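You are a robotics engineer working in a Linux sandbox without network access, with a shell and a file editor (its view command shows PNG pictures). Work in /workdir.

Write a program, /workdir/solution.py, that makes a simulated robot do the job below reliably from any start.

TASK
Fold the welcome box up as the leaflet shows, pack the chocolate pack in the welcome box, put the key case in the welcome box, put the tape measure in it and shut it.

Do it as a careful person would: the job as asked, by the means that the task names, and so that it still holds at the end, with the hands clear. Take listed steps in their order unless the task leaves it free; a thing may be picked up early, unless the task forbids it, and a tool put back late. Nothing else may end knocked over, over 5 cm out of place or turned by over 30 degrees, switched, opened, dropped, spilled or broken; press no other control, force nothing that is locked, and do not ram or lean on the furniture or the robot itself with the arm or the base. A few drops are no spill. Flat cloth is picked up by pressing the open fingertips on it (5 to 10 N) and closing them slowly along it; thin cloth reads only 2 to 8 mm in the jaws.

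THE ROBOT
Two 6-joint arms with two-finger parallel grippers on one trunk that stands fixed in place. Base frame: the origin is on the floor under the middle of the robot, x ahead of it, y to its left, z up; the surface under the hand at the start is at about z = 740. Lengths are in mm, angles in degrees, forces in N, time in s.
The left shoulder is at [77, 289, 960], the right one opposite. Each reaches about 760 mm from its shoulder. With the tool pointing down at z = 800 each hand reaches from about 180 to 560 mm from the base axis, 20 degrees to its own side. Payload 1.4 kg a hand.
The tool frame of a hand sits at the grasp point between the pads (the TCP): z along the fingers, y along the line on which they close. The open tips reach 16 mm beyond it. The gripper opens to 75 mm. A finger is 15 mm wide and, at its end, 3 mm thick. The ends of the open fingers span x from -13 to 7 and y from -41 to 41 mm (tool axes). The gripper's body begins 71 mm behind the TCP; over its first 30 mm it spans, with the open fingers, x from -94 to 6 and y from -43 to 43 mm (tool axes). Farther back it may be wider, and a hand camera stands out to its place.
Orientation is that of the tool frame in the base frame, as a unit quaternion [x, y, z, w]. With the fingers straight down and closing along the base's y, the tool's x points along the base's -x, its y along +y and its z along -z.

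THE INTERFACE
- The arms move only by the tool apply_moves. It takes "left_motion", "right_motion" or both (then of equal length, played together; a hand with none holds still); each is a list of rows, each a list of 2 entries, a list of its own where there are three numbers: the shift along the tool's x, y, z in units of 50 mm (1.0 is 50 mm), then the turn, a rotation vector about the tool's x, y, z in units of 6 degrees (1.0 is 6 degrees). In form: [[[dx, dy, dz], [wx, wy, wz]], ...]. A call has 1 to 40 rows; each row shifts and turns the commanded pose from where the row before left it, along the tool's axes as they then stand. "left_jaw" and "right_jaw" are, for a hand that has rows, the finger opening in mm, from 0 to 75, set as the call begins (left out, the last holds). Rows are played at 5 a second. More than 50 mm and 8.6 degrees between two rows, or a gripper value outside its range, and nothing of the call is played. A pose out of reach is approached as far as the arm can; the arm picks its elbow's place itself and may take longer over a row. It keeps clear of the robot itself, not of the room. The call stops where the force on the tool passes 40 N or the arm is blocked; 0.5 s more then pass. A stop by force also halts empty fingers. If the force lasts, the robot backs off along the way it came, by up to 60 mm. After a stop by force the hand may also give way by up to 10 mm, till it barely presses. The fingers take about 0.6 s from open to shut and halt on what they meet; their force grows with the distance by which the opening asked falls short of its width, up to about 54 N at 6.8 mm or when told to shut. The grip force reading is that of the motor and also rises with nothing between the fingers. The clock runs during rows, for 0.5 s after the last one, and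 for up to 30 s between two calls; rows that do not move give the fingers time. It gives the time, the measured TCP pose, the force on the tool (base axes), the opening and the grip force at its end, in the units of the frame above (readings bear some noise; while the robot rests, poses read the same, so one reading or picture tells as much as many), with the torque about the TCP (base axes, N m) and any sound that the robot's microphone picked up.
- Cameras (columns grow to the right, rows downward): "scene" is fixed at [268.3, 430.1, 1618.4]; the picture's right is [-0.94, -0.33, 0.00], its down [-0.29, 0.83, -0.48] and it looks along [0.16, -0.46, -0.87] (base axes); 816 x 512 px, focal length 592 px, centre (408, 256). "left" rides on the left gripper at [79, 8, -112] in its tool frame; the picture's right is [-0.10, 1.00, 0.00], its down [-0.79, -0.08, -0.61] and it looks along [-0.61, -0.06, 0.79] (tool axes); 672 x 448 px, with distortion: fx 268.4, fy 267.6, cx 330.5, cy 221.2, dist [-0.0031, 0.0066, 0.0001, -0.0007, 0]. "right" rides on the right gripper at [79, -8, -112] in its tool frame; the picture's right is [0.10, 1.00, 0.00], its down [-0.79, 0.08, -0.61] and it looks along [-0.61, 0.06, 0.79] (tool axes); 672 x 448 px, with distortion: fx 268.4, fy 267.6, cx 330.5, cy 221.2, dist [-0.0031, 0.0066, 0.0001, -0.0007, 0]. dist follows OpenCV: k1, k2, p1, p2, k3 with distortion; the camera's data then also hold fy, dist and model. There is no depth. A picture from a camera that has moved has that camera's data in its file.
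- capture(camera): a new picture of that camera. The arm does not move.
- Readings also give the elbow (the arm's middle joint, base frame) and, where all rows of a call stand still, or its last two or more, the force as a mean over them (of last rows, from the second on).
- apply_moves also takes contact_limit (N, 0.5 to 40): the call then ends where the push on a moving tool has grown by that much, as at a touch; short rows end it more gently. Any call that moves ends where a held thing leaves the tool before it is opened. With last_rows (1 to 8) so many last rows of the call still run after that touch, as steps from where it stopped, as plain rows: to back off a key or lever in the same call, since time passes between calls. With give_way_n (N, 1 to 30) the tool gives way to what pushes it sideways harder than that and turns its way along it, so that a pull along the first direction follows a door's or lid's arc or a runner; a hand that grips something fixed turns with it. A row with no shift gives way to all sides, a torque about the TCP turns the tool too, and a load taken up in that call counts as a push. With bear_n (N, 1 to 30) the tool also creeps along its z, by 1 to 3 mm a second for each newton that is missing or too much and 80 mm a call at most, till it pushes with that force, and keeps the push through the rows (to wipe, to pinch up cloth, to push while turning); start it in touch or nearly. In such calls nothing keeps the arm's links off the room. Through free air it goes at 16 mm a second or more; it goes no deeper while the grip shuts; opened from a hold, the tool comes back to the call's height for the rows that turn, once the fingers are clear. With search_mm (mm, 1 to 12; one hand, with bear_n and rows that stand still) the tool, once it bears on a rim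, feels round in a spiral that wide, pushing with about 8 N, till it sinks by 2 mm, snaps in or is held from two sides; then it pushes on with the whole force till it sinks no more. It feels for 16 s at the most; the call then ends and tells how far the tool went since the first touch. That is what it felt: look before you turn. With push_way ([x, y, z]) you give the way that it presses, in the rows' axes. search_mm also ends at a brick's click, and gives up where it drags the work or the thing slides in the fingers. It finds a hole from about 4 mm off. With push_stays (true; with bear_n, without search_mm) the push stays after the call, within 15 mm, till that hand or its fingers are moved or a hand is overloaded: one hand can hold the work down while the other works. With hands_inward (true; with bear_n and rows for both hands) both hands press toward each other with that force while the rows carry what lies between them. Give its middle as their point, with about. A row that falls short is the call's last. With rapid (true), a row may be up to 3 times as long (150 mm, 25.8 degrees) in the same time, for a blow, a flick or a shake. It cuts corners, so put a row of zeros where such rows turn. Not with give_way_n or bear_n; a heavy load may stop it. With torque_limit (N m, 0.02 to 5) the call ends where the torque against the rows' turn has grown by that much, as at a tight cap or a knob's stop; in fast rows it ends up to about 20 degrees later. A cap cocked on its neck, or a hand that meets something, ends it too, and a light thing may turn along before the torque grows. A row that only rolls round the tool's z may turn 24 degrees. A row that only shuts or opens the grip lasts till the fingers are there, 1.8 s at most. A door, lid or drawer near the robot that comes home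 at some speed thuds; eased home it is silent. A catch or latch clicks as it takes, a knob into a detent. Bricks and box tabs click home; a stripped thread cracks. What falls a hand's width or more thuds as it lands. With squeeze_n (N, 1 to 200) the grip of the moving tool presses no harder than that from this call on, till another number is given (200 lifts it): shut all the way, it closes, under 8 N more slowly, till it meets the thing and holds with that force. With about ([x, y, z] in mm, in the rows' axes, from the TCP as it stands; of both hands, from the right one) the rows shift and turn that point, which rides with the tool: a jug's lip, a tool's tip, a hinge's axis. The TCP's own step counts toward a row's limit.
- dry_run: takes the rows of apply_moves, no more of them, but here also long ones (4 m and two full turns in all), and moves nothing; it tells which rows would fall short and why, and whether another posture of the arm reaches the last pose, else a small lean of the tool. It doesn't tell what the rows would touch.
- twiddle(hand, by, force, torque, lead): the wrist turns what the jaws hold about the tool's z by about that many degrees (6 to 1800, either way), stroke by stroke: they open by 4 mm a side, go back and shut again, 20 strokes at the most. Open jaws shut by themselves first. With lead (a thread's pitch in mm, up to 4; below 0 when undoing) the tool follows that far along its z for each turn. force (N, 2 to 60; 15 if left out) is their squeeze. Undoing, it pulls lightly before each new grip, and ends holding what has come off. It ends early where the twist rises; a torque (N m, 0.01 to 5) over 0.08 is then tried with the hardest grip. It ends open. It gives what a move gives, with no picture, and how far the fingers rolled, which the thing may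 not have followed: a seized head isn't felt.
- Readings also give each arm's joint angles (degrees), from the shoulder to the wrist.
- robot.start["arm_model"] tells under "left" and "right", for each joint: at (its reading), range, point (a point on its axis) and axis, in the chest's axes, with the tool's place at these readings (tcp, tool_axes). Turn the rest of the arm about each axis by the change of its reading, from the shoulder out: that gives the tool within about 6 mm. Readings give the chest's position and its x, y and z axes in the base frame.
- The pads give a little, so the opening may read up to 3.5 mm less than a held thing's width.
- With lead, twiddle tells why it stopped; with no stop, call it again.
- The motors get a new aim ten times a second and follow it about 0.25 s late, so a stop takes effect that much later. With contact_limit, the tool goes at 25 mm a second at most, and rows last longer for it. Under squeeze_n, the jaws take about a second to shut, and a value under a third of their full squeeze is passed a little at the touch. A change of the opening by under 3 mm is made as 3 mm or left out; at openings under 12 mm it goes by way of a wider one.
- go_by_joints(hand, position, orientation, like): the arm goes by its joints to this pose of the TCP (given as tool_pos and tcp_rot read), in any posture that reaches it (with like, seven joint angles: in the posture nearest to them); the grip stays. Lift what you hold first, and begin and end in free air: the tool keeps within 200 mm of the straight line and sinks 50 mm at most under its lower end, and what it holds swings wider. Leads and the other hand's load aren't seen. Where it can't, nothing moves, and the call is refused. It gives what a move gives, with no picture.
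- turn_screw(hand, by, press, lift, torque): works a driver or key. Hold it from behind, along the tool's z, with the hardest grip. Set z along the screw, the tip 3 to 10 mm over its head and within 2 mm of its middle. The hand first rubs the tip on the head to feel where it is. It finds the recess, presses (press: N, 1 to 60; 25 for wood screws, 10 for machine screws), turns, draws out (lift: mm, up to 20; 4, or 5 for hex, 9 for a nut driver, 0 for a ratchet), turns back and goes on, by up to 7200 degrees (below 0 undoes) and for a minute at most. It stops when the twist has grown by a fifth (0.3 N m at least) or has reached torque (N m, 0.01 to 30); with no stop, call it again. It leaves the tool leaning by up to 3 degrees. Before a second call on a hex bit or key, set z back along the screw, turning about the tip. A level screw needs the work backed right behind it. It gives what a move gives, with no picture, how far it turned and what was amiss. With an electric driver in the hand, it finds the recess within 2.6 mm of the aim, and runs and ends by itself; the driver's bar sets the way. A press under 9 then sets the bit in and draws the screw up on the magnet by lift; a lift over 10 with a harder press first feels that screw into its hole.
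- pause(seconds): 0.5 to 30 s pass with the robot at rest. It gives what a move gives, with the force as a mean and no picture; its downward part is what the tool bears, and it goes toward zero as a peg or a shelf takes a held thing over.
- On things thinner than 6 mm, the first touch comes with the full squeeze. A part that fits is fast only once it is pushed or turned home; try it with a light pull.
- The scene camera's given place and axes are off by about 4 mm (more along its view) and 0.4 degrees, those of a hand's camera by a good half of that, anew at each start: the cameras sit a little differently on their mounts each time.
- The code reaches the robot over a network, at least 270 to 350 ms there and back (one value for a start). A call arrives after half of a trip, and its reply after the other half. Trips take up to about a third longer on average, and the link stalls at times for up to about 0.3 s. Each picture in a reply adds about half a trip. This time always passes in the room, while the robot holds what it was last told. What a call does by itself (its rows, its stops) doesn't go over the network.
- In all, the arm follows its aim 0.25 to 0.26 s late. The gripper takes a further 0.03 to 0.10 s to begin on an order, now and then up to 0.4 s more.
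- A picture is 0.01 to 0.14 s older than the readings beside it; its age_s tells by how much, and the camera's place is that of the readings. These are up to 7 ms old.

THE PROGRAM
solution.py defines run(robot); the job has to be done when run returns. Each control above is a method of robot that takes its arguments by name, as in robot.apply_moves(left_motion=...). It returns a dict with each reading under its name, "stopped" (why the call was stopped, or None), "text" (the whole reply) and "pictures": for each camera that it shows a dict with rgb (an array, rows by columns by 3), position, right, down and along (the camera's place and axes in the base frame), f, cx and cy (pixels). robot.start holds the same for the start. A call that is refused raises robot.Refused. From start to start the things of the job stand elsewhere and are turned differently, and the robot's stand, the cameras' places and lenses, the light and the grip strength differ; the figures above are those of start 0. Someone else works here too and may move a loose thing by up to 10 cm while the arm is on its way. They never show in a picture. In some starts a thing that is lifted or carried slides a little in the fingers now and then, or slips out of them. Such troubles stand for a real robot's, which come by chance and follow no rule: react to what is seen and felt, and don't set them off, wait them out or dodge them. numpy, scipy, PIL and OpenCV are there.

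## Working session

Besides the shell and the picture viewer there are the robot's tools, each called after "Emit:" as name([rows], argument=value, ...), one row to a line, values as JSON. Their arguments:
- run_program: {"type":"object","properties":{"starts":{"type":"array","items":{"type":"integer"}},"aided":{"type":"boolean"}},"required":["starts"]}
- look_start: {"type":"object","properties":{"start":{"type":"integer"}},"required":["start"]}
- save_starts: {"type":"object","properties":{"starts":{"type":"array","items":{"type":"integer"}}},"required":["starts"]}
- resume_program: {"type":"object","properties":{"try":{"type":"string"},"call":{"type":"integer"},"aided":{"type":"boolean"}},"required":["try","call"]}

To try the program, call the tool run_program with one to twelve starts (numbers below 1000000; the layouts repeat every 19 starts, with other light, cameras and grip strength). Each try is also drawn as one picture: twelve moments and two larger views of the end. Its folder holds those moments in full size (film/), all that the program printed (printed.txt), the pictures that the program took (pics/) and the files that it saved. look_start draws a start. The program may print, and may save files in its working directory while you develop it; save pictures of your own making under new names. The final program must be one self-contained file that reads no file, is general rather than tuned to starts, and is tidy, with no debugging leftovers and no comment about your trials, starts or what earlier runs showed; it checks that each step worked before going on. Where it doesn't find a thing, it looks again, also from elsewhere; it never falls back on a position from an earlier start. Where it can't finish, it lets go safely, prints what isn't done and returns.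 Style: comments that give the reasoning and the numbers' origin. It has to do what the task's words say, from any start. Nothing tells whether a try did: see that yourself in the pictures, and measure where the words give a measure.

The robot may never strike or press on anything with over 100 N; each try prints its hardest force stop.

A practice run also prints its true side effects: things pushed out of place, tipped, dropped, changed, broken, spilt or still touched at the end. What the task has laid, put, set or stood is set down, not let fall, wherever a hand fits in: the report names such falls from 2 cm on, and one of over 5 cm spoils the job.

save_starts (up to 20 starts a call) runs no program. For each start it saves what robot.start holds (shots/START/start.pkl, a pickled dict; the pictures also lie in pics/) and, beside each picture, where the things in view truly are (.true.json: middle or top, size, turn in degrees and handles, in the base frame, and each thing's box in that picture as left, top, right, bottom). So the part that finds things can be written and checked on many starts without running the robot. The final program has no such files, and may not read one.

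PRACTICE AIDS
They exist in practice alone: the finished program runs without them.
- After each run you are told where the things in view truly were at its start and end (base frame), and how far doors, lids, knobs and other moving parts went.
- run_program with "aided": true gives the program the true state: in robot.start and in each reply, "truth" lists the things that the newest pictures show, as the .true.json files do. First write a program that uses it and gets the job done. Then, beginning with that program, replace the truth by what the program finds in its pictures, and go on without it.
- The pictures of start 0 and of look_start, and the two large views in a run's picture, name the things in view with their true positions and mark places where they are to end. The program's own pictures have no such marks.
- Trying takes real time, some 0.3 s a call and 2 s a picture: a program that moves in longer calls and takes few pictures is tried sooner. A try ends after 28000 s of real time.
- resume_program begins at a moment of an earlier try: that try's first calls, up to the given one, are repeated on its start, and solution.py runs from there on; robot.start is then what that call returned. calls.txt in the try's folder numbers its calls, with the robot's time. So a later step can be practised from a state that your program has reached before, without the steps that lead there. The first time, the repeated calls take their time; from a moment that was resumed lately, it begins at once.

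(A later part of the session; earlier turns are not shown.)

```bash
cd /workdir; cat dev/arc.py dev/dbg.py dev/clear.py dev/dry.py
```

```text
def arc(pl, hinge, stations, moment, pitch=0, pull=0, d=4.0):
    """stations: (angle, radius, elevation)"""
    out=[];fs=[]
    for s0,s1 in zip(stations,stations[1:]):
        n=int(np.ceil(max(abs(s1[0]-s0[0])/8,abs(s1[1]-s0[1])/40)))
        for t,r,e in np.linspace(s0,s1,n+1)[1:]:
            out.append(pl.at(hinge+r*cosd(t)+d*sind(t),1.35+r*sind(t)-d*cosd(t),e,pitch))
            F=moment*min(1,t/18)/r
            fs.append(pl.force(-F*sind(t)+pull*cosd(t),F*cosd(t)+pull*sind(t)))
    return out,fs
def inbox(rig,hand,point,yaw=0,pitch=0,e=90,on=TIP):
    """left-hand coordinates, mirrored for the right"""
    s=SIDE[hand]
    return rig.belief.box()@tip_at([point[0],s*point[1],point[2]],attitude(s*yaw,pitch,s*(e-90)),on*np.array([1,s,1]))
def vecbox(rig,hand,v): return rig.belief.box()[:3,:3]@(np.array(v,float)*[1,SIDE[hand],1])
def ear_tip(wall,ang,eps,r,hz,off=5):
    s=1 if wall=='back' else -1
    P=panel_poses({wall:ang,'left %s ear'%wall:eps})['left %s ear'%wall]
    return carry(P,[s*(59.3+hz),100+r,CARD/2-off]),P[:3,2]
def holder(rig,H,z,v=25):
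    s=SIDE[H]
    return rig.belief.box()@tip_at([5,s*v,z],turn([0,-12,0])@attitude(-90*s,20))
def sync(rig):
    if not rig.robot.truth: return dict(front=80,back=75)
    if not any(t['name']=='welcome box' for t in rig.robot.truth): rig.robot.capture(camera='scene')
    rig.belief.mean[-3:]=place_of(true_box(rig))+[-1,-5,0]
    ANG.update(true_angles(rig)); return ANG
ANG={}
def face(o,phi,r,off=3):
    P=panel_poses({'left outer':o,'left top':phi/2,'left inner':phi/2})['left inner']
    return carry(P,[0,179.2+r,CARD/2-off])[1:],P[1:3,2]
def side_wall(rig,A):
    H=OTHER[A]; a=Across(rig,A,(0,SIDE[A]))
    rig.move({A:[a.at(250,100,84),a.at(258,10,84,outer=23)],H:[holder(rig,H,110,150),holder(rig,H,100,45)]},160,jaws={A:40,H:0})
    rig.move({H:holder(rig,H,12,45)},160); rig.settle(A,H)
    rig.move({H:holder(rig,H,3,45),A:a.at(256,-1,84,outer=23)},40); rig.move({},push={H:[0,0,-18]}); state(rig,'hold'); sync(rig); a=Across(rig,A,(0,SIDE[A]))
    P=7
    rig.move({A:a.at(243,-1,84,outer=20)},30)
    rig.move({A:a.at(245.5,0,84,outer=20)},push={A:a.force(-P,-0.5),H:a.force(P/2,-18)}); state(rig,'pre')
    V=lambda t:min(1.3,t/18)
    for ts in ((4,8,12,16),(20,24,28)):
        rig.move({A:[a.at(103+(142.5-t/10)*cosd(t),142.5*sind(t),84-t/2,outer=20) for t in ts]},60,push={A:[a.force(-P*cosd(t)-V(t)*sind(t),-P*sind(t)+V(t)*cosd(t)) for t in ts]}); state(rig,'t%d'%ts[-1],[A])
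    rig.move({A:[a.at(262,66,60,outer=20),a.at(275,30,45,10,outer=23)]},120,push={A:[np.zeros(3)]*2,H:[a.force(0,-18)]*2}); state(rig,'rel',[A])
    rig.move({A:a.at(262,5,32,10)},100,jaws={A:0})
    rig.move({A:a.at(228,5,32,10)},80); state(rig,'under',[A])
    def st(o,phi,e,w,p=20): return a.at(*face(o,phi,52)[0],e,p,-w/2)
    def fo(o,phi,F): return a.force(*face(o,phi,52)[1]*F)
    for S in ([(5,15,32,0,12),(20,20,32,0,15),(35,22,36,0),(50,22,40,0)],):
        rig.move({A:[st(*s) for s in S]},100,push={A:[fo(s[0],s[1],1.2) for s in S]}); state(rig,str(S[-1]),[A])
    rig.move({A:st(65,22,42,70)},60,jaws={A:70},wait=2); state(rig,'open',[A])
    for S,F in (([(80,24,50,70),(92,30,50,70)],1.5),([(92,45,52,70),(92,60,55,70)],3),([(92,75,62,70)],3)):
        rig.move({A:[st(*s) for s in S]},80,push={A:[fo(s[0],s[1],F) for s in S]}); state(rig,str(S[-1]),[A])
    snap(rig,'half','scene',A)
    rig.move({},push={H:np.zeros(3)})
    rig.move({H:[holder(rig,H,20,45),holder(rig,H,100,50),holder(rig,H,120,170)]},160); state(rig,'out',[A])
    checkpoint(rig,'half'+A[0])
    for s in ((92,90,70,66),(91,105,80,62),(91,120,88,56),(90,135,90,47),(90,150,90,36),(90,165,90,23),(90,180,90,10)):
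        rig.move({A:st(*s)},60,push={A:a.force(0,-2.5)},jaws={A:s[3]}); state(rig,str(s)+' w%.1f'%rig.width(A),[A])
    snap(rig,'in','scene',A)
    rig.move({},jaws={A:0},wait=4); state(rig,'shut w%.1f'%rig.width(A),[A])
    rig.move({},jaws={A:30},push={A:np.zeros(3)},wait=4); state(rig,'open',[A])
    rig.move({A:a.at(100,110,90,20)},100); snap(rig,'done','scene',A)
    checkpoint(rig,'side'+A[0])


import pickle, base64, time, traceback
np.set_printoptions(precision=1, suppress=True, linewidth=200)
_LOG = open('log.txt', 'w')
def log(*a):
    print(*a, file=_LOG); _LOG.flush()
class Counting:
    def __init__(s, robot, n=0):
        s._r, s.n, s.start, s.Refused, s.truth, s.calls = robot, n, robot.start, robot.Refused, robot.start.get('truth'), []
    def __getattr__(s, name):
        f = getattr(s._r, name)
        def call(**kw):
            s.n += 1
            r = f(**kw)
            s.truth = r.get('truth') or s.truth
            if r.get('stopped'): log('   #%d STOPPED' % s.n, r['stopped'])
            ex = [l for l in r['text'].split('\n') if not l.startswith(('time_s', 'left_', 'right_', 'left joints', 'right joints', 'chest', 'taken', 'truth', 'stopped'))]
            if ex and name != 'capture': log('   #%d' % s.n, ex)
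            return r
        return call
_ABB = {'front wall': 'F', 'back wall': 'B', 'lid': 'lid', 'tuck flap': 'tuck'}
for _s in ('left', 'right'):
    for _a, _b in (('front ear', 'fe'), ('back ear', 'be'), ('outer wall', 'o'), ('wall top', 't'), ('inner wall', 'i'), ('lid wing', 'w')): _ABB[_s + ' ' + _a] = _s[0].upper() + _b
def truth(rig):
    tr = rig.robot.truth or []
    d = {_ABB[t['name'][12:]]: round(t['now']) for t in tr if 'now' in t}
    b = [t for t in tr if t['name'] == 'welcome box']
    return ' '.join('%s=%d' % (k, d[k]) for k in _ABB.values() if k in d and d[k] != 0) + (' box %d,%d,%d y%d t%d' % (*b[0]['centre'], b[0]['yaw'] + 90, b[0].get('tilt', 0)) if b else '')
def vec(v, n=0): return '(' + ','.join('%.*f' % (n, x) for x in v).replace('-0,', '0,') + ')'
def state(rig, label='', hands=HANDS):
    B = inv(rig.belief.box()); s = ''
    for h in hands:
        w = carry(B @ rig.where(h), TIP); g = carry(B @ rig.goal[h], TIP)
        s += ' %s %s d%s F%s' % (h[0].upper(), vec(w), vec(w - g), vec(B[:3, :3] @ rig.load(h), 1))
    log('#%d %s%s | %s' % (rig.robot.n, label, s, truth(rig)))
def snap(rig, label, *cams):
    for c in cams or ('scene',):
        r = rig.robot.capture(camera=c)['pictures'][c]
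        cv2.imwrite('s%03d_%s_%s.png' % (rig.robot.n, label, c[0]), r['rgb'][..., ::-1])
    state(rig, label)
def checkpoint(rig, name, extra=None):
    d = {k: v for k, v in rig.__dict__.items() if k not in ('robot', 'reply', 'arms', 'belief')}
    d['reply'] = {k: v for k, v in rig.reply.items() if k not in ('pictures', 'truth')}
    pickle.dump(dict(d=d, arms={h: a.__dict__ for h, a in rig.arms.items()}, belief=rig.belief.__dict__, n=rig.robot.n, extra=extra), open('ck_%s.pkl' % name, 'wb'))
    log('== checkpoint', name, 'call', rig.robot.n, 't', rig.reply['time_s'])
def restore(robot):
    c = pickle.loads(base64.b64decode(CKPT)); rig = Rig.__new__(Rig); rig.__dict__.update(c['d'])
    rig.robot = Counting(robot, c['n']); rig.arms = {}
    for h, a in c['arms'].items():
        rig.arms[h] = Arm.__new__(Arm); rig.arms[h].__dict__.update(a)
    rig.belief = Belief(); rig.belief.__dict__.update(c['belief']); rig.extra = c['extra']
    if not hasattr(rig, 'push'): rig.push = {h: np.zeros(3) for h in HANDS}
    return rig
def true_angles(rig):
    return {t['name'][12:].replace(' wall', '').replace(' flap', '').replace('lid wing', 'wing'): t['now'] for t in rig.robot.truth if 'now' in t}
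def true_box(rig):
    b = [t for t in rig.robot.truth if t['name'] == 'welcome box'][0]
    return pose([*b['centre'][:2], TABLE], turn([0, 0, b['yaw'] + 90]))
"""Offline clearance between a hand and the box's panels."""
import numpy as np, glob, pickle, cv2
_g={}
exec(''.join(open(f).read() for f in sorted(glob.glob('/workdir/dev/p/*.py'))),_g); globals().update(_g)
def _box(x0,x1,y0,y1,z0,z1,s=5):
    g=np.stack(np.meshgrid(*[np.linspace(a,b,max(2,int((b-a)/s)+1)) for a,b in ((x0,x1),(y0,y1),(z0,z1))],indexing='ij'),-1)
    m=np.ones(g.shape[:3],bool); m[1:-1,1:-1,1:-1]=False
    return g[m]
def _cyl(c,axis,r,h):
    axis=unit(axis); a=unit(np.cross(axis,[0.3,0.5,0.7])); b=np.cross(axis,a)
    return np.array([np.array(c)+axis*t+rr*(a*cosd(k)+b*sind(k)) for t in np.linspace(-h/2,h/2,int(h/7)+2) for k in range(0,360,12) for rr in ((r,r*.66,r*.33) if abs(t)==h/2 else (r,))])
def hand_points(hand,opening=0):
    P={'tip':[],'finger':[]}
    for d in np.arange(0,80,3.):
        th=np.interp(d,[0,26,62,80],[3,7.8,23,25]); x0=-6-d*0.727
        for s in (1,-1):
            pts=[[x,s*(opening/2+y),15.3-d] for x in np.linspace(x0,5,int((5-x0)/4)+2) for y in (0,th)]+[[x,s*(opening/2+y),15.3-d] for x in (x0,5) for y in np.linspace(0,th,int(th/4)+2)]
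            P['tip' if d<14 else 'finger']+=pts
    w=max(43,opening/2+25)
    P['plate']=_box(-94,6,-w,w,-101,-65)
    P['motor']=_cyl([-44,0,-150],[0,0,1],34,100)
    c=np.array([90,8*SIDE[hand],-124.])
    P['camera']=c+_box(-14,14,-14,14,-14,14)
    P['stalk']=np.vstack([_cyl((c+[-20,0,-140])/2*[1,0,1]+[0,c[1],0],c*[1,0,1]-[-20,0,-140],6,100)])
    return {k:np.array(v,float) for k,v in P.items()}
def _poly_dist(p,line):
    a=np.array([l[:2] for l in line],float); b=np.roll(a,-1,0); e=b-a
    t=np.clip(((p[:,None]-a)*e).sum(2)/(e*e).sum(1),0,1)
    d=np.linalg.norm(p[:,None]-a-t[...,None]*e,axis=2).min(1)
    cross=((a[:,1]>p[:,None,1])!=(b[:,1]>p[:,None,1]))&(p[:,None,0]<a[:,0]+(p[:,None,1]-a[:,1])*e[:,0]/(e[:,1]+1e-12))
    return np.where(cross.sum(1)%2==1,0,d)
_H={}
_st=pickle.load(open('/workdir/shots/2/start.pkl','rb'))
ARMS={h:Arm(_st['arm_model'][h],pose(_st['chest position'])) for h in HANDS}
BOX=pose([400,0,TABLE])
def arm_points(hand,T,box=None):
    box=BOX if box is None else box; a=ARMS[hand]; W=box@T
    q=np.array([np.degrees(np.arctan2(W[1,3]-300*SIDE[hand],W[0,3]-60))*-1*0+a.zero[0],*a.zero[1:]])
    for t in (0.25,0.5,0.75,1): q,room=a.inverse(between(a.tool,W,t),q)
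    F,p,ax=a.forward(q); B=inv(box)
    c=p[5]+ax[5]*((p[4]-p[5])@ax[5]); out=unit(p[4]-c)
    P={'j5':_cyl(c+72*out,out,31,66),'j4':_cyl(p[3],ax[3],34,70),'fore':_cyl((p[2]+p[3])/2,p[3]-p[2],27,np.linalg.norm(p[3]-p[2]))}
    return {k:carry(B,v) for k,v in P.items()},q,room
def clearance(hand,T,angles,opening=0,limit=12,box=None):
    """T: tool pose in the box's frame. Gives {(part,panel): mm} below limit."""
    if (hand,opening) not in _H: _H[hand,opening]=hand_points(hand,opening)
    out={}; poses=panel_poses(angles)
    parts,q,room=arm_points(hand,T,box)
    if room<6: out['joints',str(np.round(q))]=room
    for part,w in {**{k:carry(T,v) for k,v in _H[hand,opening].items()},**parts}.items():
        if w[:,2].min()<limit and part!='tip': out[part,'table']=round(w[:,2].min())
        for name,P in poses.items():
            if name=='floor' and part=='tip': continue
            l=carry(inv(P),w); h=abs(l[:,2]-CARD/2); near=h<limit+2
            if not near.any(): continue
            d=np.hypot(np.maximum(h[near]-CARD/2,0),_poly_dist(l[near,:2],PANELS[name][3])).min()
            if d<limit: out[part,name]=round(d)
    return out
def show(label,c,skip=()):
    print(label,' '.join('%s/%s=%d'%(a,b.replace('left ','L').replace('right ','R'),d) for (a,b),d in c.items() if (a,b) not in skip and a not in skip))
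def hand_gap(Tl,Tr,ol=0,orr=0,box=None):
    from scipy.spatial import cKDTree
    a,b=[np.vstack([carry(T,np.vstack(list(hand_points(h,o).values())))]+list(arm_points(h,T,box)[0].values())) for h,T,o in (('left',Tl,ol),('right',Tr,orr))]
    return round(cKDTree(a).query(b)[0].min())
"""Run solution.py against a perfect fake robot: only checks reach and code errors."""
import sys, os, runpy, numpy as np
os.chdir('/tmp'); g=runpy.run_path('/workdir/solution.py'); G=g['run'].__globals__
Rig=G['Rig']
class R:
    class Refused(Exception): pass
    start={'truth':[]}
low=[]
def send(self,rows,jaws,options):
    self.robot.n+=1
    for h in rows:
        T=self.arms[h].forward(self.wanted[h])[0]
        self.reply=dict(self.reply); self.reply[h+'_tool_pos']=T[:3,3]; self.reply[h+'_tcp_rot']=G['Rotation'].from_matrix(T[:3,:3]).as_quat()
        q=np.zeros(7); q[G['JOINTS']]=self.wanted[h]; self.reply[h+'_joint angles']=q
        if h in jaws: self.reply[h+'_grip_width']=max(2.0,jaws[h])
    return True
Rig._send=send
row=Rig._row
def _row(self,hand,q):
    a=self.arms[hand]; c=q+self.lead[hand]+a.giving(q)@self.push[hand]; m=np.minimum(c-a.limits[:,0],a.limits[:,1]-c)
    if m.min()<5: low.append((self.robot.n+1,hand,int(m.argmin()),round(float(m.min()),1)))
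    return row(self,hand,q)
Rig._row=_row
Rig.look=lambda s,c:None; Rig.sight_blank=lambda s,*a:0
G['snap']=lambda rig,l,*c:None; G['state']=lambda *a,**k:None; G['checkpoint']=lambda *a,**k:None
try: G['run'](R())
except G['GiveUp'] as e:
    import traceback; print('GIVEUP',e, [(f.lineno,f.line[:90]) for f in traceback.extract_tb(e.__traceback__) if f.name!='move'][1:])
d={}
for n,h,j,m in low: d[n,h,j]=min(m,d.get((n,h,j),9))
print('dry ok; tight joints:',d)
```

```bash
cd /workdir; for f in e11 e12 e13 e14 e15; do echo "#### $f"; cat dev/$f.py; done; ls runs; ls start0 start0/pics
```

```text
#### e11
def arc(pl, hinge, stations, moment, pitch=0, pull=0, d=4.0):
    """stations: (angle, radius, elevation)"""
    out=[];fs=[]
    for s0,s1 in zip(stations,stations[1:]):
        n=int(np.ceil(max(abs(s1[0]-s0[0])/8,abs(s1[1]-s0[1])/40)))
        for t,r,e in np.linspace(s0,s1,n+1)[1:]:
            out.append(pl.at(hinge+r*cosd(t)+d*sind(t),1.35+r*sind(t)-d*cosd(t),e,pitch))
            F=moment*min(1,t/18)/r
            fs.append(pl.force(-F*sind(t)+pull*cosd(t),F*cosd(t)+pull*sind(t)))
    return out,fs
def run(robot):
    rig=restore(robot)
    A='right' if rig.belief.mean[-1]<0 else 'left'; H=OTHER[A]
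    a=Across(rig,A,(1,0)); h=Across(rig,H,(-1,0))
    rig.move({H:[h.at(22,80,45),h.at(22,12,38)],A:[a.at(320,80,84),a.at(316,10,84,outer=23)]},160,jaws={H:0,A:40})
    rig.settle(A,H)
    rig.move({H:h.at(22,1,38,outer=3),A:a.at(314,-1,84,outer=23)},40)
    N=20
    rig.move({},push={H:h.force(0,-N)}); state(rig,'hold')
    P=8
    rig.move({A:a.at(302,-1,84,outer=20)},30)
    rig.move({A:a.at(304.5,0,84,outer=20)},push={A:a.force(-P,-0.5),H:h.force(-P/2,-N)}); state(rig,'pre')
    ts=(4,8,12,16,20,24,28)
    V=lambda t:min(1.4,t/18)
    rig.move({A:[a.at(59.3+(245-t/10)*cosd(t),245*sind(t),84-t/2,outer=20) for t in ts]},80,push={A:[a.force(-P*cosd(t)-V(t)*sind(t),-P*sind(t)+V(t)*cosd(t)) for t in ts]}); state(rig,'t%d'%ts[-1])
    rig.move({A:[a.at(330,115,60,outer=20),a.at(335,30,45,12,outer=23),a.at(322,3,42,12,outer=23)]},120,push={A:[np.zeros(3)]*3,H:[h.force(0,-N)]*3}); state(rig,'rel')
    rig.move({A:[a.at(288,3,42,12,outer=23),a.at(281,25,35,12,outer=20)]},80); state(rig,'under')
    R=224
    rig.move({A:a.at(59.3+R*cosd(14),R*sind(14),30,12)},40,jaws={A:0},wait=3); state(rig,'pinch w=%.1f'%rig.width(A))
    S=[(14,R,30),(30,R,32),(60,R,55),(85,R,72)]
    for i in range(len(S)-1):
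        p,f=arc(a,59.3,S[i:i+2],340,12,3,0)
        rig.move({A:p},120,push={A:f,H:h.force(0,-N)}); state(rig,'t%d'%S[i+1][0])
    p,f=arc(a,59.3,[(85,R,72),(48,R,48)],0,12,0,0)
    rig.move({A:p},160,push={A:f,H:h.force(0,-N)}); state(rig,'back')
    rig.move({A:a.at(59.3+275*cosd(46),275*sind(46),46,12)},120,jaws={A:40}); snap(rig,'rel','scene')
    checkpoint(rig,'b50')
    rig.move({A:[a.at(290,160,40,10),a.at(260,60,26,10),a.at(125,30,26,10)]},160,jaws={A:0}); state(rig,'behind')
    S=[(27,55,26),(55,55,26),(80,55,32),(100,55,42),(120,55,50),(135,55,55),(150,53,60),(160,52,62)]
    for i in range(len(S)-1):
        p,f=arc(a,59.3,S[i:i+2],340*(i>0),10)
        rig.move({A:p},100,push={A:f,H:h.force(0,-N)+0.5*f[-1]*[-1,-1,0]}); state(rig,'t%d'%S[i+1][0])
    snap(rig,'x','scene',H)
    p,f=arc(a,59.3,[(160,52,62),(120,55,50),(70,55,30)],0,10)
    rig.move({A:p},120,push={A:f,H:h.force(0,-N)}); snap(rig,'done','scene')
    checkpoint(rig,'b')
#### e12
def arc(pl, hinge, stations, moment, pitch=0, pull=0, d=4.0):
    """stations: (angle, radius, elevation)"""
    out=[];fs=[]
    for s0,s1 in zip(stations,stations[1:]):
        n=int(np.ceil(max(abs(s1[0]-s0[0])/8,abs(s1[1]-s0[1])/40)))
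        for t,r,e in np.linspace(s0,s1,n+1)[1:]:
            out.append(pl.at(hinge+r*cosd(t)+d*sind(t),1.35+r*sind(t)-d*cosd(t),e,pitch))
            F=moment*min(1,t/18)/r
            fs.append(pl.force(-F*sind(t)+pull*cosd(t),F*cosd(t)+pull*sind(t)))
    return out,fs
def run(robot):
    rig=restore(robot)
    A='right' if rig.belief.mean[-1]<0 else 'left'; H=OTHER[A]
    rig.belief.mean[-2]-=2
    V0=-30*SIDE[A]
    a=Across(rig,A,(1,0),V0); h=Across(rig,H,(-1,0),V0)
    rig.move({H:[h.at(22,15,38),h.at(150,60,72)],A:[a.at(130,60,35,10),a.at(190,200,50,10)]},150,push={H:[np.zeros(3)]*2},jaws={H:22})
    rig.move({A:[rig.eased(A,a.at(170,275,65,10)),rig.eased(A,a.at(40,275,70,10)),rig.eased(A,a.at(22,120,82,5)),a.at(22,12,82,5)],H:[h.at(150,60,72)]*3+[h.at(139,10,72,outer=14)]},160)
    rig.settle(A,H); state(rig,'above')
    rig.move({A:a.at(22,1,82,5),H:h.at(137,-1,72,outer=14)},40)
    N=22;P=11
    rig.move({},push={A:a.force(0,-N)}); state(rig,'hold')
    rig.move({H:h.at(125,0,72,outer=11)},30)
    rig.move({H:h.at(127.5,0,72,outer=11)},push={H:h.force(-P,-0.5),A:a.force(-P/2,-N)}); state(rig,'pre')
    V=lambda t:min(3.4,t/5)
    for ts in ((5,10,15),(20,25),(30,)):
        rig.move({H:[h.at(59.3+68*cosd(t),0.5+68*sind(t),72-t/2,outer=11) for t in ts]},40,push={H:[h.force(-P*cosd(t)-V(t)*sind(t),-P*sind(t)+V(t)*cosd(t)) for t in ts]}); state(rig,'t%d'%ts[-1])
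    rig.move({H:[h.at(140,36,57,outer=11),h.at(145,20,40),h.at(140,4,30)]},100,push={H:[np.zeros(3)]*3,A:[a.force(0,-N)]*3},jaws={H:22}); snap(rig,'rel','scene')
    checkpoint(rig,'flift')
    rig.move({H:h.at(140,3,30)},jaws={H:0},wait=3)
    rig.move({H:h.at(115,3,30)},60); state(rig,'under')
    S=[(5,56,30),(40,56,30),(75,55,32),(100,55,40),(125,55,45),(140,55,45),(150,55,48),(160,55,52)]
    for i in range(len(S)-1):
        p,f=arc(h,59.3,S[i:i+2],240,0)
        rig.move({H:p},100,push={H:f,A:a.force(0,-N)+0.5*f[-1]*[-1,-1,0]}); state(rig,'t%d'%S[i+1][0])
    snap(rig,'x','scene',H)
    p,f=arc(h,59.3,[(160,55,52),(120,55,45),(70,55,30)],0,0)
    rig.move({H:p},120,push={H:f,A:a.force(0,-N)}); snap(rig,'done','scene')
    checkpoint(rig,'f')
#### e13
def arc(pl, hinge, stations, moment, pitch=0, pull=0, d=4.0):
    """stations: (angle, radius, elevation)"""
    out=[];fs=[]
    for s0,s1 in zip(stations,stations[1:]):
        n=int(np.ceil(max(abs(s1[0]-s0[0])/8,abs(s1[1]-s0[1])/40)))
        for t,r,e in np.linspace(s0,s1,n+1)[1:]:
            out.append(pl.at(hinge+r*cosd(t)+d*sind(t),1.35+r*sind(t)-d*cosd(t),e,pitch))
            F=moment*min(1,t/18)/r
            fs.append(pl.force(-F*sind(t)+pull*cosd(t),F*cosd(t)+pull*sind(t)))
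    return out,fs
SIDES=[s+p for s in ('left ','right ') for p in ('outer','inner')]
def run(robot):
    rig=restore(robot)
    A='right' if rig.belief.mean[-1]<0 else 'left'; H=OTHER[A]
    V0=-30*SIDE[A]
    a=Across(rig,A,(1,0),V0); h=Across(rig,H,(-1,0),V0)
    rig.move({H:[h.at(130,70,50),h.at(150,110,70)],A:[a.at(22,20,82,5),rig.eased(A,a.at(10,110,82,5))]},150,push={A:[np.zeros(3)]*2})
    up=[rig.eased(A,a.at(10,300,80)),rig.eased(A,a.at(200,300,80)),PARK[A]]
    rig.move({A:up},180)
    rig.belief.box_moved(6,3)
    log(rig.belief.mean[-3:])
    for c in ('scene',H): log(c,rig.sight_blank(rig.look(c),SIDES),rig.belief.mean[-3:])
    goal=np.array([400,0,0.])
    F=81
    for flip in (0,180):
        start=place_of(rig.belief.box())
        end=start+(goal-start)*(0.65 if flip==0 else 1)
        def grip(place,up=0):
            B=box_at(place)
            R=B[:3,:3]@turn([0,F-90,0])@attitude(SIDE[H]*(90-flip),0)
            return tip_at(carry(B,[-59.3-(50+up)*cosd(F),SIDE[H]*30,(50+up)*sind(F)]),R)
        if flip: rig.move({H:tip_at(rig.tip(H),attitude(-30*SIDE[H]))},200)
        rig.move({H:[grip(start,45)]},180,jaws={H:40})
        rig.move({H:[grip(start)]},100)
        rig.move({},jaws={H:0},wait=3); state(rig,'pinch %.1f'%rig.width(H),[H])
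        rig.move({H:[grip(start+t*(end-start)) for t in np.linspace(0,1,7)[1:]]},120); state(rig,'turned',[H])
        rig.move({},jaws={H:30},wait=2)
        rig.move({H:[grip(end,45)]},120)
        rig.belief.box_moved(4,3,end)
        for c in ('scene',H): log(c,rig.sight_blank(rig.look(c),SIDES),rig.belief.mean[-3:])
    snap(rig,'done','scene',H)
    checkpoint(rig,'turned')
#### e14
def arc(pl, hinge, stations, moment, pitch=0, pull=0, d=4.0):
    """stations: (angle, radius, elevation)"""
    out=[];fs=[]
    for s0,s1 in zip(stations,stations[1:]):
        n=int(np.ceil(max(abs(s1[0]-s0[0])/8,abs(s1[1]-s0[1])/40)))
        for t,r,e in np.linspace(s0,s1,n+1)[1:]:
            out.append(pl.at(hinge+r*cosd(t)+d*sind(t),1.35+r*sind(t)-d*cosd(t),e,pitch))
            F=moment*min(1,t/18)/r
            fs.append(pl.force(-F*sind(t)+pull*cosd(t),F*cosd(t)+pull*sind(t)))
    return out,fs
def inbox(rig,hand,point,yaw=0,pitch=0,e=90,on=TIP):
    """left-hand coordinates, mirrored for the right"""
    s=SIDE[hand]
    return rig.belief.box()@tip_at([point[0],s*point[1],point[2]],attitude(s*yaw,pitch,s*(e-90)),on*np.array([1,s,1]))
def vecbox(rig,hand,v): return rig.belief.box()[:3,:3]@(np.array(v,float)*[1,SIDE[hand],1])
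def ear_tip(wall,ang,eps,r,hz,off=5):
    s=1 if wall=='back' else -1
    P=panel_poses({wall:ang,'left %s ear'%wall:eps})['left %s ear'%wall]
    return carry(P,[s*(59.3+hz),100+r,CARD/2-off]),P[:3,2]
def holder(rig,H,z,v=25):
    s=SIDE[H]
    return rig.belief.box()@tip_at([5,s*v,z],turn([0,-12,0])@attitude(-90*s,20))
def sync(rig):
    if not rig.robot.truth: return dict(front=80,back=75)
    if not any(t['name']=='welcome box' for t in rig.robot.truth): rig.robot.capture(camera='scene')
    rig.belief.mean[-3:]=place_of(true_box(rig))+[-1,-5,0]
    ANG.update(true_angles(rig)); return ANG
ANG={}
def run(robot):
    rig=restore(robot)
    for A in HANDS:
        H=OTHER[A]
        rig.move({A:[inbox(rig,A,(-60,170,130),-20,10,70),inbox(rig,A,(0,230,100),0,5,50)]},200,jaws={A:0}); state(rig,'a',[A])
        rig.move({H:[holder(rig,H,110,150),holder(rig,H,100),holder(rig,H,12)]},160,jaws={H:0}); state(rig,'b',[H])
        rig.move({H:holder(rig,H,3)},40); rig.move({},push={H:[0,0,-18]}); state(rig,'hold',[H]); ang=sync(rig)
        rig.move({A:[inbox(rig,A,(80,200,50),0,0,40),inbox(rig,A,(95,180,20),0,0,38),inbox(rig,A,(85,140,18),0,0,38)]},160)
        for wall,S in (('back',[(-15,0,38),(10,0,38),(30,0,38),(50,8,36),(70,15,35),(90,20,35),(110,26,33),(130,30,32),(150,32,32),(160,32,32)]),('front',[(e,0,42) for e in (-15,10,30,50,70,90,110,130,150,160)])):
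            def st(eps,p,e,r=38): return inbox(rig,A,ear_tip(wall,ang[wall],eps,r,np.interp(eps,[90,130],[18,13]))[0],0,p,e)
            def fo(eps): return (vecbox(rig,A,ear_tip(wall,ang[wall],eps,38,32)[1])*2.2+[0,0,-0.5])*(eps>0)
            if wall=='front': rig.move({A:[inbox(rig,A,(0,190,50),0,10,40),inbox(rig,A,(-95,180,30),0,0,42),st(-25,0,42)]},160)
            for part in (S[:3],S[3:6],S[6:8],S[8:]):
                rig.move({A:[st(*s) for s in part]},120,push={A:[fo(s[0]) for s in part]}); state(rig,'%s %d'%(wall,part[-1][0]),[A])
            back=S[-2:3:-1]
            rig.move({A:[st(*s) for s in back]+[st(60,*S[4][1:],r=70)]},160,push={A:[np.zeros(3)]*(len(back)+1)}); state(rig,'rel',[A])
        rig.move({},push={H:np.zeros(3)}); state(rig,'off',[H])
        rig.move({H:[holder(rig,H,20),holder(rig,H,100),holder(rig,H,120,150)],A:[inbox(rig,A,(-30,190,60),0,0,45),inbox(rig,A,(-40,200,120),-20,10,60),inbox(rig,A,(-40,220,130),-40,10,80)]},160); state(rig,'out',[H]); sync(rig)
    snap(rig,'done','scene')
    checkpoint(rig,'ears')
#### e15
def arc(pl, hinge, stations, moment, pitch=0, pull=0, d=4.0):
    """stations: (angle, radius, elevation)"""
    out=[];fs=[]
    for s0,s1 in zip(stations,stations[1:]):
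        n=int(np.ceil(max(abs(s1[0]-s0[0])/8,abs(s1[1]-s0[1])/40)))
        for t,r,e in np.linspace(s0,s1,n+1)[1:]:
            out.append(pl.at(hinge+r*cosd(t)+d*sind(t),1.35+r*sind(t)-d*cosd(t),e,pitch))
            F=moment*min(1,t/18)/r
            fs.append(pl.force(-F*sind(t)+pull*cosd(t),F*cosd(t)+pull*sind(t)))
    return out,fs
def inbox(rig,hand,point,yaw=0,pitch=0,e=90,on=TIP):
    """left-hand coordinates, mirrored for the right"""
    s=SIDE[hand]
    return rig.belief.box()@tip_at([point[0],s*point[1],point[2]],attitude(s*yaw,pitch,s*(e-90)),on*np.array([1,s,1]))
def vecbox(rig,hand,v): return rig.belief.box()[:3,:3]@(np.array(v,float)*[1,SIDE[hand],1])
def ear_tip(wall,ang,eps,r,hz,off=5):
    s=1 if wall=='back' else -1
    P=panel_poses({wall:ang,'left %s ear'%wall:eps})['left %s ear'%wall]
    return carry(P,[s*(59.3+hz),100+r,CARD/2-off]),P[:3,2]
def holder(rig,H,z,v=25):
    s=SIDE[H]
    return rig.belief.box()@tip_at([5,s*v,z],turn([0,-12,0])@attitude(-90*s,20))
def sync(rig):
    if not rig.robot.truth: return dict(front=80,back=75)
    if not any(t['name']=='welcome box' for t in rig.robot.truth): rig.robot.capture(camera='scene')
    rig.belief.mean[-3:]=place_of(true_box(rig))+[-1,-5,0]
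    ANG.update(true_angles(rig)); return ANG
ANG={}
def face(o,phi,r,off=3):
    P=panel_poses({'left outer':o,'left top':phi/2,'left inner':phi/2})['left inner']
    return carry(P,[0,179.2+r,CARD/2-off])[1:],P[1:3,2]
def side_wall(rig,A):
    H=OTHER[A]; a=Across(rig,A,(0,SIDE[A]))
    rig.move({A:[a.at(250,100,84),a.at(258,10,84,outer=23)],H:[holder(rig,H,110,150),holder(rig,H,100,45)]},160,jaws={A:40,H:0})
    rig.move({H:holder(rig,H,12,45)},160); rig.settle(A,H)
    rig.move({H:holder(rig,H,3,45),A:a.at(256,-1,84,outer=23)},40); rig.move({},push={H:[0,0,-18]}); state(rig,'hold'); sync(rig); a=Across(rig,A,(0,SIDE[A]))
    P=7
    rig.move({A:a.at(243,-1,84,outer=20)},30)
    rig.move({A:a.at(245.5,0,84,outer=20)},push={A:a.force(-P,-0.5),H:a.force(P/2,-18)}); state(rig,'pre')
    V=lambda t:min(1.3,t/18)
    for ts in ((4,8,12,16),(20,24,28)):
        rig.move({A:[a.at(103+(142.5-t/10)*cosd(t),142.5*sind(t),84-t/2,outer=20) for t in ts]},60,push={A:[a.force(-P*cosd(t)-V(t)*sind(t),-P*sind(t)+V(t)*cosd(t)) for t in ts]}); state(rig,'t%d'%ts[-1],[A])
    rig.move({A:[a.at(262,66,60,outer=20),a.at(275,30,45,10,outer=23)]},120,push={A:[np.zeros(3)]*2,H:[a.force(0,-18)]*2}); state(rig,'rel',[A])
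    rig.move({A:a.at(262,5,32,10)},100,jaws={A:0})
    rig.move({A:a.at(228,5,32,10)},80); state(rig,'under',[A])
    def st(o,phi,e,w,p=20): return a.at(*face(o,phi,52)[0],e,p,-w/2)
    def fo(o,phi,F): return a.force(*face(o,phi,52)[1]*F)
    for S in ([(5,15,32,0,12),(20,20,32,0,15),(35,22,36,0),(50,22,40,0)],):
        rig.move({A:[st(*s) for s in S]},100,push={A:[fo(s[0],s[1],1.2) for s in S]}); state(rig,str(S[-1]),[A])
    rig.move({A:st(65,22,42,70)},60,jaws={A:70},wait=2); state(rig,'open',[A])
    for S,F in (([(80,24,50,70),(92,30,50,70)],1.5),([(92,45,52,70),(92,60,55,70)],3),([(92,75,62,70)],3)):
        rig.move({A:[st(*s) for s in S]},80,push={A:[fo(s[0],s[1],F) for s in S]}); state(rig,str(S[-1]),[A])
    snap(rig,'half','scene',A)
    rig.move({},push={H:np.zeros(3)})
    rig.move({H:[holder(rig,H,20,45),holder(rig,H,100,50),holder(rig,H,120,170)]},160); state(rig,'out',[A])
    checkpoint(rig,'half'+A[0])
    for s in ((92,90,70,66),(91,105,80,62),(91,120,88,56),(90,135,90,47),(90,150,90,36),(90,165,90,23),(90,180,90,10)):
        rig.move({A:st(*s)},60,push={A:a.force(0,-2.5)},jaws={A:s[3]}); state(rig,str(s)+' w%.1f'%rig.width(A),[A])
    snap(rig,'in','scene',A)
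    rig.move({},jaws={A:0},wait=4); state(rig,'shut w%.1f'%rig.width(A),[A])
    rig.move({},jaws={A:30},push={A:np.zeros(3)},wait=4); state(rig,'open',[A])
    rig.move({A:a.at(100,110,90,20)},100); snap(rig,'done','scene',A)
    checkpoint(rig,'side'+A[0])
def run(robot):
    rig=restore(robot); sync(rig)
    side_wall(rig,'right')
002_start2
003_start17
004_start2
004_start7
005_start6
006_start6
007_start6
008_start6
009_start6
010_start6
011_start6
012_start6
013_start6
014_start6
015_start6
016_start2
017_start2
018_start2
019_start2
020_start2
021_start2
022_start2
023_start2
024_start2
025_start2
026_start2
027_start2
028_start2
029_start2
030_start2
031_start2
032_start2
033_start2
start0:
pics

start0/pics:
000_left.json
000_left.png
000_right.json
000_right.png
000_scene.json
000_scene.png
```

```bash
cd /workdir; cat dev/p/40_vision.py dev/p/45_fingers.py; cat runs/033_start2/log.txt | cut -c1-230; ls runs/033_start2
```

```text
# ---------------------------------------------------------------- pictures

# The hand cameras' nominal mounts in the tool frame (shift and rotation vector, from the pictures' data).
CAMERA_MOUNT = {"left": small([79.3, 7.9, -112.7, -28.43, -31.38, 91.74]),
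                "right": small([79.6, -7.7, -111.9, -30.55, -27.76, 81.08])}
# Straight stretches of an open finger's outline as its own camera sees it (tool frame; mean fit over 38 pictures).
FINGER_OUTLINE = [((5.2, 40.5, 15.8), (5.2, 45.4, -10.6)), ((5.2, 45.2, -10.6), (5.2, 60.6, -47.2)),
                  ((-9.2, 37.5, 11.8), (-32.1, 37.5, -22.2)), ((5.2, 38.0, 15.1), (5.2, 40.0, 15.1))]


class Picture:
    """A picture with its lens. Points go in and out in the camera's frame (x right, y down, z along)."""

    def __init__(self, name, data):
        self.name = name
        self.rgb = cv2.GaussianBlur(np.asarray(data["rgb"], np.float32), (0, 0), 0.7)
        axes = Rotation.from_matrix(np.c_[data["right"], data["down"], data["along"]]).as_matrix()
        self.given = pose(data["position"], axes)
        self.focal = np.array([data["f"], data.get("fy", data["f"])])
        self.centre = np.array([data["cx"], data["cy"]]) - 0.5     # to the middles of the pixels
        self.lens = data.get("dist", [0] * 5)
        self.bright = self.rgb.sum(2) + 30
        self.tint = self.rgb[..., 2] - self.rgb[..., 0]            # blue less red: high on the card, low on the table
        self.blue = self.tint / self.bright

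    def _distort(self, xy):
        k1, k2, p1, p2, _ = self.lens
        x, y = xy[..., 0], xy[..., 1]
        r2 = np.minimum(x * x + y * y, 4)
        radial = 1 + k1 * r2 + k2 * r2 * r2
        return np.stack([x * radial + 2 * p1 * x * y + p2 * (r2 + 2 * x * x),
                         y * radial + p1 * (r2 + 2 * y * y) + 2 * p2 * x * y], -1)

    def pixels(self, points):
        return self.centre + self.focal * self._distort(points[..., :2] / np.maximum(points[..., 2:], 1e-3))

    def rays(self, pixels):
        seen = (np.asarray(pixels, float) - self.centre) / self.focal
        xy = seen
        for _ in range(4):
            xy = xy + seen - self._distort(xy)
        return np.concatenate([xy, np.ones_like(xy[..., :1])], -1)

    def sample(self, layer, pixels):
        pixels = np.clip(pixels, -9, 9999).astype(np.float32)
        return cv2.remap(layer, pixels[..., 0], pixels[..., 1], cv2.INTER_LINEAR, borderValue=(np.nan,) * 3)

    def from_above(self, camera, layer, height, xs, ys):
        """A layer of the picture drawn on the level plane at `height`, one row for each x and one column for each y."""
        grid = np.stack(np.broadcast_arrays(xs[:, None], ys[None, :], height), -1)
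        return self.sample(layer, self.pixels(carry(inv(camera), grid)))


def find_card_edges(picture, at, across, reach):
    """Along each line through `at`, the offset in pixels of the sharpest step from blue card to table, or NaN."""
    offsets = np.arange(-reach - 4, reach + 4.1, 0.5)
    lines = at[:, None] + offsets[None, :, None] * across[:, None]
    tint, blue, bright = (picture.sample(layer, lines) for layer in (picture.tint, picture.blue, picture.bright))
    fits = (blue[:, 2:-14] > 0.12) & (blue[:, 16:] < 0.03) & (bright[:, 16:] > 1.1 * bright[:, 2:-14])
    step = np.nan_to_num(np.where(fits, tint[:, 7:-9] - tint[:, 9:-7], 0))
    best, rows = step.argmax(1), np.arange(len(step))
    k = np.clip(best, 1, step.shape[1] - 2)
    before, peak, after = step[rows, k - 1], step[rows, k], step[rows, k + 1]
    fine = np.clip((before - after) / (2 * (before - 2 * peak + after) - 1e-9), -0.5, 0.5)
    return np.where((peak > 5) & (best == k), offsets[8:-8][k] + 0.5 * fine, np.nan)


def fit_flat_edges(picture, predicted, prior, points, outward):
    """Fit the camera's pose in the box's frame to edge points of the card.

    Gives the change from the predicted pose, its covariance and the number of points that fit."""
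    whiten = np.linalg.inv(np.linalg.cholesky(prior))
    along = np.cross([0, 0, 1], outward)
    change, cov = np.zeros(6), prior

    def pixels(change, places):
        return picture.pixels(carry(inv(predicted @ small(change)), places))

    doubt = np.sqrt(np.diag(prior)[:3].max()) + 5 * np.sqrt(np.diag(prior)[3:].max())
    for reach in [r for r in (45, 25, 12) if r < 4 * doubt + 9] + [6, 3, 3]:
        at = pixels(change, points)
        tangent = pixels(change, points + along) - at
        across = tangent[:, ::-1] * [1, -1] / (np.linalg.norm(tangent, axis=1, keepdims=True) + 1e-9)
        across *= np.sign(((pixels(change, points + outward) - at) * across).sum(1))[:, None]
        found = find_card_edges(picture, at, across, reach)
        good = np.isfinite(found)
        if good.sum() < 12:
            return np.zeros(6), prior, 0
        goal = (at * across).sum(1)[good] + found[good]

        def misses(change):
            return (pixels(change, points[good]) * across[good]).sum(1) - goal

        # Iteratively reweighted least squares; neighbouring points err alike, so each counts as 1.2 px of noise.
        for _ in range(5):
            miss = misses(change)
            J = np.stack([misses(change + 0.01 * e) - miss for e in np.eye(6)], 1) / 0.01
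            weight = 1 / (1 + (miss / max(0.5, reach / 4, 1.5 * np.median(abs(miss)))) ** 2) / max(1.2, reach / 3) ** 2
            cov = np.linalg.inv(J.T @ (weight[:, None] * J) + whiten.T @ whiten)
            change = change - cov @ (J.T @ (weight * miss) + whiten.T @ whiten @ change)
    return change, cov, int((abs(misses(change)) < 1.0).sum())


def find_blank(picture, camera):
    """The flat blank's place (x, y, yaw) in a scene picture, by matching its shape at every turn, and the match's worth."""
    cell = 4.0
    xs, ys = np.arange(-250, 1100, cell), np.arange(-800, 800, cell)
    blue = picture.from_above(camera, picture.blue, TABLE + CARD, xs, ys)
    bright = picture.from_above(camera, picture.bright, TABLE + CARD, xs, ys)
    # Card counts for, bare table against; the grey arms and what is out of view say nothing.
    evidence = np.where(blue > 0.15, 1.0, np.where((blue < -0.025) & (bright > 150), -1.0, 0.0)).astype(np.float32)
    half = 86
    best = (-np.inf, None)
    for yaw in range(-180, 180, 3):
        shape = np.zeros((2 * half + 1,) * 2, np.uint8)
        for _, _, _, line in PANELS.values():
            corners = np.array([p[:2] for p in line]) @ turn([0, 0, yaw])[:2, :2].T
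            cv2.fillPoly(shape, [np.round(corners[:, ::-1] / cell + half).astype(np.int32)], 1)
        rim = cv2.dilate(shape, np.ones((9, 9))) - shape
        score = cv2.matchTemplate(evidence, shape.astype(np.float32) - rim, cv2.TM_CCORR) / shape.sum()
        row, column = np.unravel_index(score.argmax(), score.shape)
        if score[row, column] > best[0]:
            best = (score[row, column], np.array([xs[row + half], ys[column + half], yaw], float))
    return best[1], best[0]


def fit_fingers(picture):
    """How far a hand's camera sits from its nominal mount, from the outline of its open fingers; None if unclear."""
    mount = CAMERA_MOUNT[picture.name]
    ends = np.array([np.array([a, b]) * [1, side, 1] for a, b in FINGER_OUTLINE for side in (1, -1)])
    shares = np.linspace(0.15, 0.85, 8)[:, None, None]
    points = (ends[:, 0] + shares * (ends[:, 1] - ends[:, 0])).reshape(-1, 3)
    ahead = (ends[:, 0] + (shares + 0.05) * (ends[:, 1] - ends[:, 0])).reshape(-1, 3)

    def pixels(shift, places=points):
        return picture.pixels(carry(inv(pose(shift) @ mount), places))

    tangent = pixels(np.zeros(3), ahead) - pixels(np.zeros(3))
    across = tangent[:, ::-1] * [1, -1] / np.linalg.norm(tangent, axis=1, keepdims=True)
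    offsets = np.arange(-32, 32.1, 0.25)
    colours = picture.sample(picture.rgb, pixels(np.zeros(3))[:, None] + offsets[None, :, None] * across[:, None])
    sharp = np.linalg.norm(np.gradient(colours, axis=1), axis=2)
    sharp /= sharp.max(1, keepdims=True) + 2
    # Search the mount's tolerance for the shift that lays the most outline on sharp edges: coarse, then fine.
    shift, rows = np.zeros(3), np.arange(len(points))
    for step in (1.0, 0.25, 0.06):
        grid = np.stack(np.meshgrid(*[np.arange(-7, 8) * step] * 3), -1).reshape(-1, 3)
        base = ((pixels(shift) - pixels(np.zeros(3))) * across).sum(1)
        J = np.stack([((pixels(shift + e) - pixels(shift)) * across).sum(1) for e in np.eye(3)])
        index = np.clip(np.round((base + grid @ J + 32) * 4).astype(int), 0, len(offsets) - 1)
        score = ndimage.gaussian_filter1d(sharp, 4 * step + 1, axis=1)[rows, index].mean(1)
        shift = shift + grid[score.argmax()]
    return shift if score.max() > 0.45 else None
#169 hold L (0,49,2) d(-5,4,-1) F(0.2,-0.1,-18.7) R (-1,-234,1) d(-1,0,-0) F(-0.1,-0.0,0.7) | F=69 B=65 Lfe=88 Lbe=82 Rfe=89 Rbe=80 box 403,4,741 y0 t0
#171 pre L (0,46,2) d(-5,1,-1) F(0.4,-3.4,-18.9) R (1,-222,2) d(1,3,-0) F(0.3,6.2,1.1) | F=69 B=65 Lfe=88 Lbe=82 Rfe=89 Rbe=80 box 403,4,741 y0 t0
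#172 t16 R (0,-214,45) d(0,5,1) F(0.2,5.7,0.4) | F=69 B=65 Lfe=88 Lbe=82 Rfe=89 Rbe=80 Ro=3 Rt=14 Ri=13 box 403,4,741 y0 t0
#173 t28 R (0,-193,76) d(0,14,3) F(0.2,3.5,-1.3) | F=69 B=65 Lfe=88 Lbe=82 Rfe=89 Rbe=80 Ro=6 Rt=35 Ri=16 box 403,4,741 y0 t0
#174 rel R (0,-259,44) d(0,0,-2) F(-0.1,-0.1,0.2) | F=69 B=65 Lfe=88 Lbe=82 Rfe=89 Rt=10 box 403,4,741 y0 t0
#176 under R (0,-230,4) d(0,-2,-1) F(0.1,1.0,-0.4) | F=69 B=65 Lfe=88 Lbe=82 Rfe=89 Rbe=80 Ro=1 Rt=12 Ri=2 box 403,4,741 y0 t0
#177 (50, 22, 40, 0) R (-2,-169,108) d(-2,1,-1) F(0.3,1.3,-0.1) | F=69 B=65 Lfe=88 Lbe=82 Rfe=89 Rbe=80 Ro=44 Rt=25 Ri=8 box 403,4,741 y0 t0
#178 open R (0,-161,97) d(0,2,1) F(0.1,0.8,-0.1) | F=69 B=65 Lfe=88 Lbe=82 Rfe=89 Rbe=80 Ro=60 Rt=24 Ri=8 box 403,4,741 y0 t0
#179 (92, 30, 50, 70) R (0,-99,100) d(0,1,-1) F(0.1,1.2,-1.2) | F=69 B=65 Lfe=88 Lbe=82 Rfe=92 Rbe=92 Ro=90 Rt=25 Ri=9 box 403,4,741 y0 t0
#180 (92, 60, 55, 70) R (-1,-78,85) d(-1,3,1) F(0.5,1.4,-3.5) | F=69 B=65 Lfe=88 Lbe=82 Rfe=105 Rbe=103 Ro=95 Rt=37 Ri=15 box 403,4,741 y0 t0
#181 (92, 75, 62, 70) R (0,-76,75) d(0,2,0) F(0.6,1.3,-4.5) | F=69 B=65 Lfe=88 Lbe=82 Rfe=106 Rbe=104 Ro=94 Rt=53 Ri=16 box 403,4,741 y0 t0
#183 half L (1,50,1) d(-4,5,-2) F(0.4,-0.4,-18.7) R (0,-76,75) d(0,2,0) F(0.6,1.3,-4.5) | F=69 B=65 Lfe=88 Lbe=82 Rfe=106 Rbe=104 Ro=94 Rt=53 Ri=16 box 403,4,741 y0 t0
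#185 out R (-1,-75,74) d(-1,2,0) F(0.4,0.5,-3.3) | F=69 B=65 Lfe=88 Lbe=82 Rfe=105 Rbe=104 Ro=93 Rt=53 Ri=16 box 403,4,741 y0 t0
== checkpoint halfr call 185 t 337.9
#186 (92, 90, 70, 66) w66.1 R (-1,-75,64) d(-1,0,-1) F(0.4,0.4,-3.6) | F=70 B=65 Lfe=88 Lbe=82 Rfe=104 Rbe=102 Ro=92 Rt=57 Ri=31 box 403,4,741 y0 t0
#187 (91, 105, 80, 62) w62.2 R (-1,-75,58) d(-1,1,-0) F(0.4,0.2,-3.5) | F=70 B=65 Lfe=88 Lbe=82 Rfe=104 Rbe=102 Ro=93 Rt=49 Ri=52 box 403,3,741 y0 t0
#188 (91, 120, 88, 56) w56.0 R (0,-76,54) d(0,2,5) F(1.1,0.5,-5.6) | F=70 B=65 Lfe=88 Lbe=82 Rfe=104 Rbe=102 Ro=94 Rt=42 Ri=68 box 403,2,741 y1 t0
#189 (90, 135, 90, 47) w47.3 R (0,-78,51) d(0,4,13) F(2.2,0.8,-9.2) | F=70 B=65 Lfe=88 Lbe=81 Rfe=102 Rbe=101 Ro=94 Rt=31 Ri=86 box 404,3,741 y1 t0
#190 (90, 150, 90, 36) w36.7 R (6,-78,49) d(6,8,20) F(2.9,1.3,-12.4) | F=69 B=65 Lfe=88 Lbe=81 Rfe=93 Rbe=92 Ro=91 Rt=24 Ri=106 box 407,12,741 y1 t0
#191 (90, 165, 90, 23) w31.9 R (6,-82,49) d(6,10,26) F(4.4,2.0,-16.1) | F=70 B=65 Lfe=88 Lbe=81 Rfe=89 Rbe=89 Ro=90 Rt=23 Ri=110 box 407,12,741 y1 t0
#192 (90, 180, 90, 10) w31.1 R (6,-83,49) d(6,16,30) F(5.5,1.8,-18.3) | F=70 B=65 Lfe=88 Lbe=81 Rfe=89 Rbe=89 Ro=90 Rt=22 Ri=111 box 407,12,741 y1 t0
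#194 in L (4,173,119) d(-1,3,-1) F(-0.0,-0.5,-0.5) R (6,-83,49) d(6,16,30) F(5.5,1.8,-18.3) | F=70 B=65 Lfe=88 Lbe=81 Rfe=89 Rbe=89 Ro=90 Rt=22 Ri=111 box 407,12,741 y1 t0
#195 shut w31.1 R (6,-83,49) d(6,16,30) F(5.5,1.8,-18.3) | F=70 B=65 Lfe=88 Lbe=81 Rfe=89 Rbe=89 Ro=90 Rt=22 Ri=111 box 407,12,741 y1 t0
#196 open R (7,-82,50) d(7,16,31) F(5.5,1.8,-16.6) | F=70 B=65 Lfe=88 Lbe=81 Rfe=89 Rbe=89 Ro=89 Rt=24 Ri=108 box 408,12,741 y1 t0
   #197 STOPPED stopped in row 5 (right hand): the held thing left the tool; the commanded pose is now the measured one
#199 done L (4,173,119) d(-1,3,-1) F(0.0,-0.5,-0.3) R (-1,-97,110) d(0,0,0) F(0.0,0.0,0.0) | Lfe=88 Lbe=81 Lt=1 Rfe=88 Rbe=80 Ro=53 Rt=24 Ri=65 box 399,20,741 y-1 t0
== checkpoint sider call 199 t 354.8
calls.txt
ck_halfr.pkl
ck_sider.pkl
film
film.png
log.txt
pics
printed.txt
s182_half_s.png
s183_half_r.png
s193_in_s.png
s194_in_r.png
s198_done_s.png
s199_done_r.png
solution.py
```

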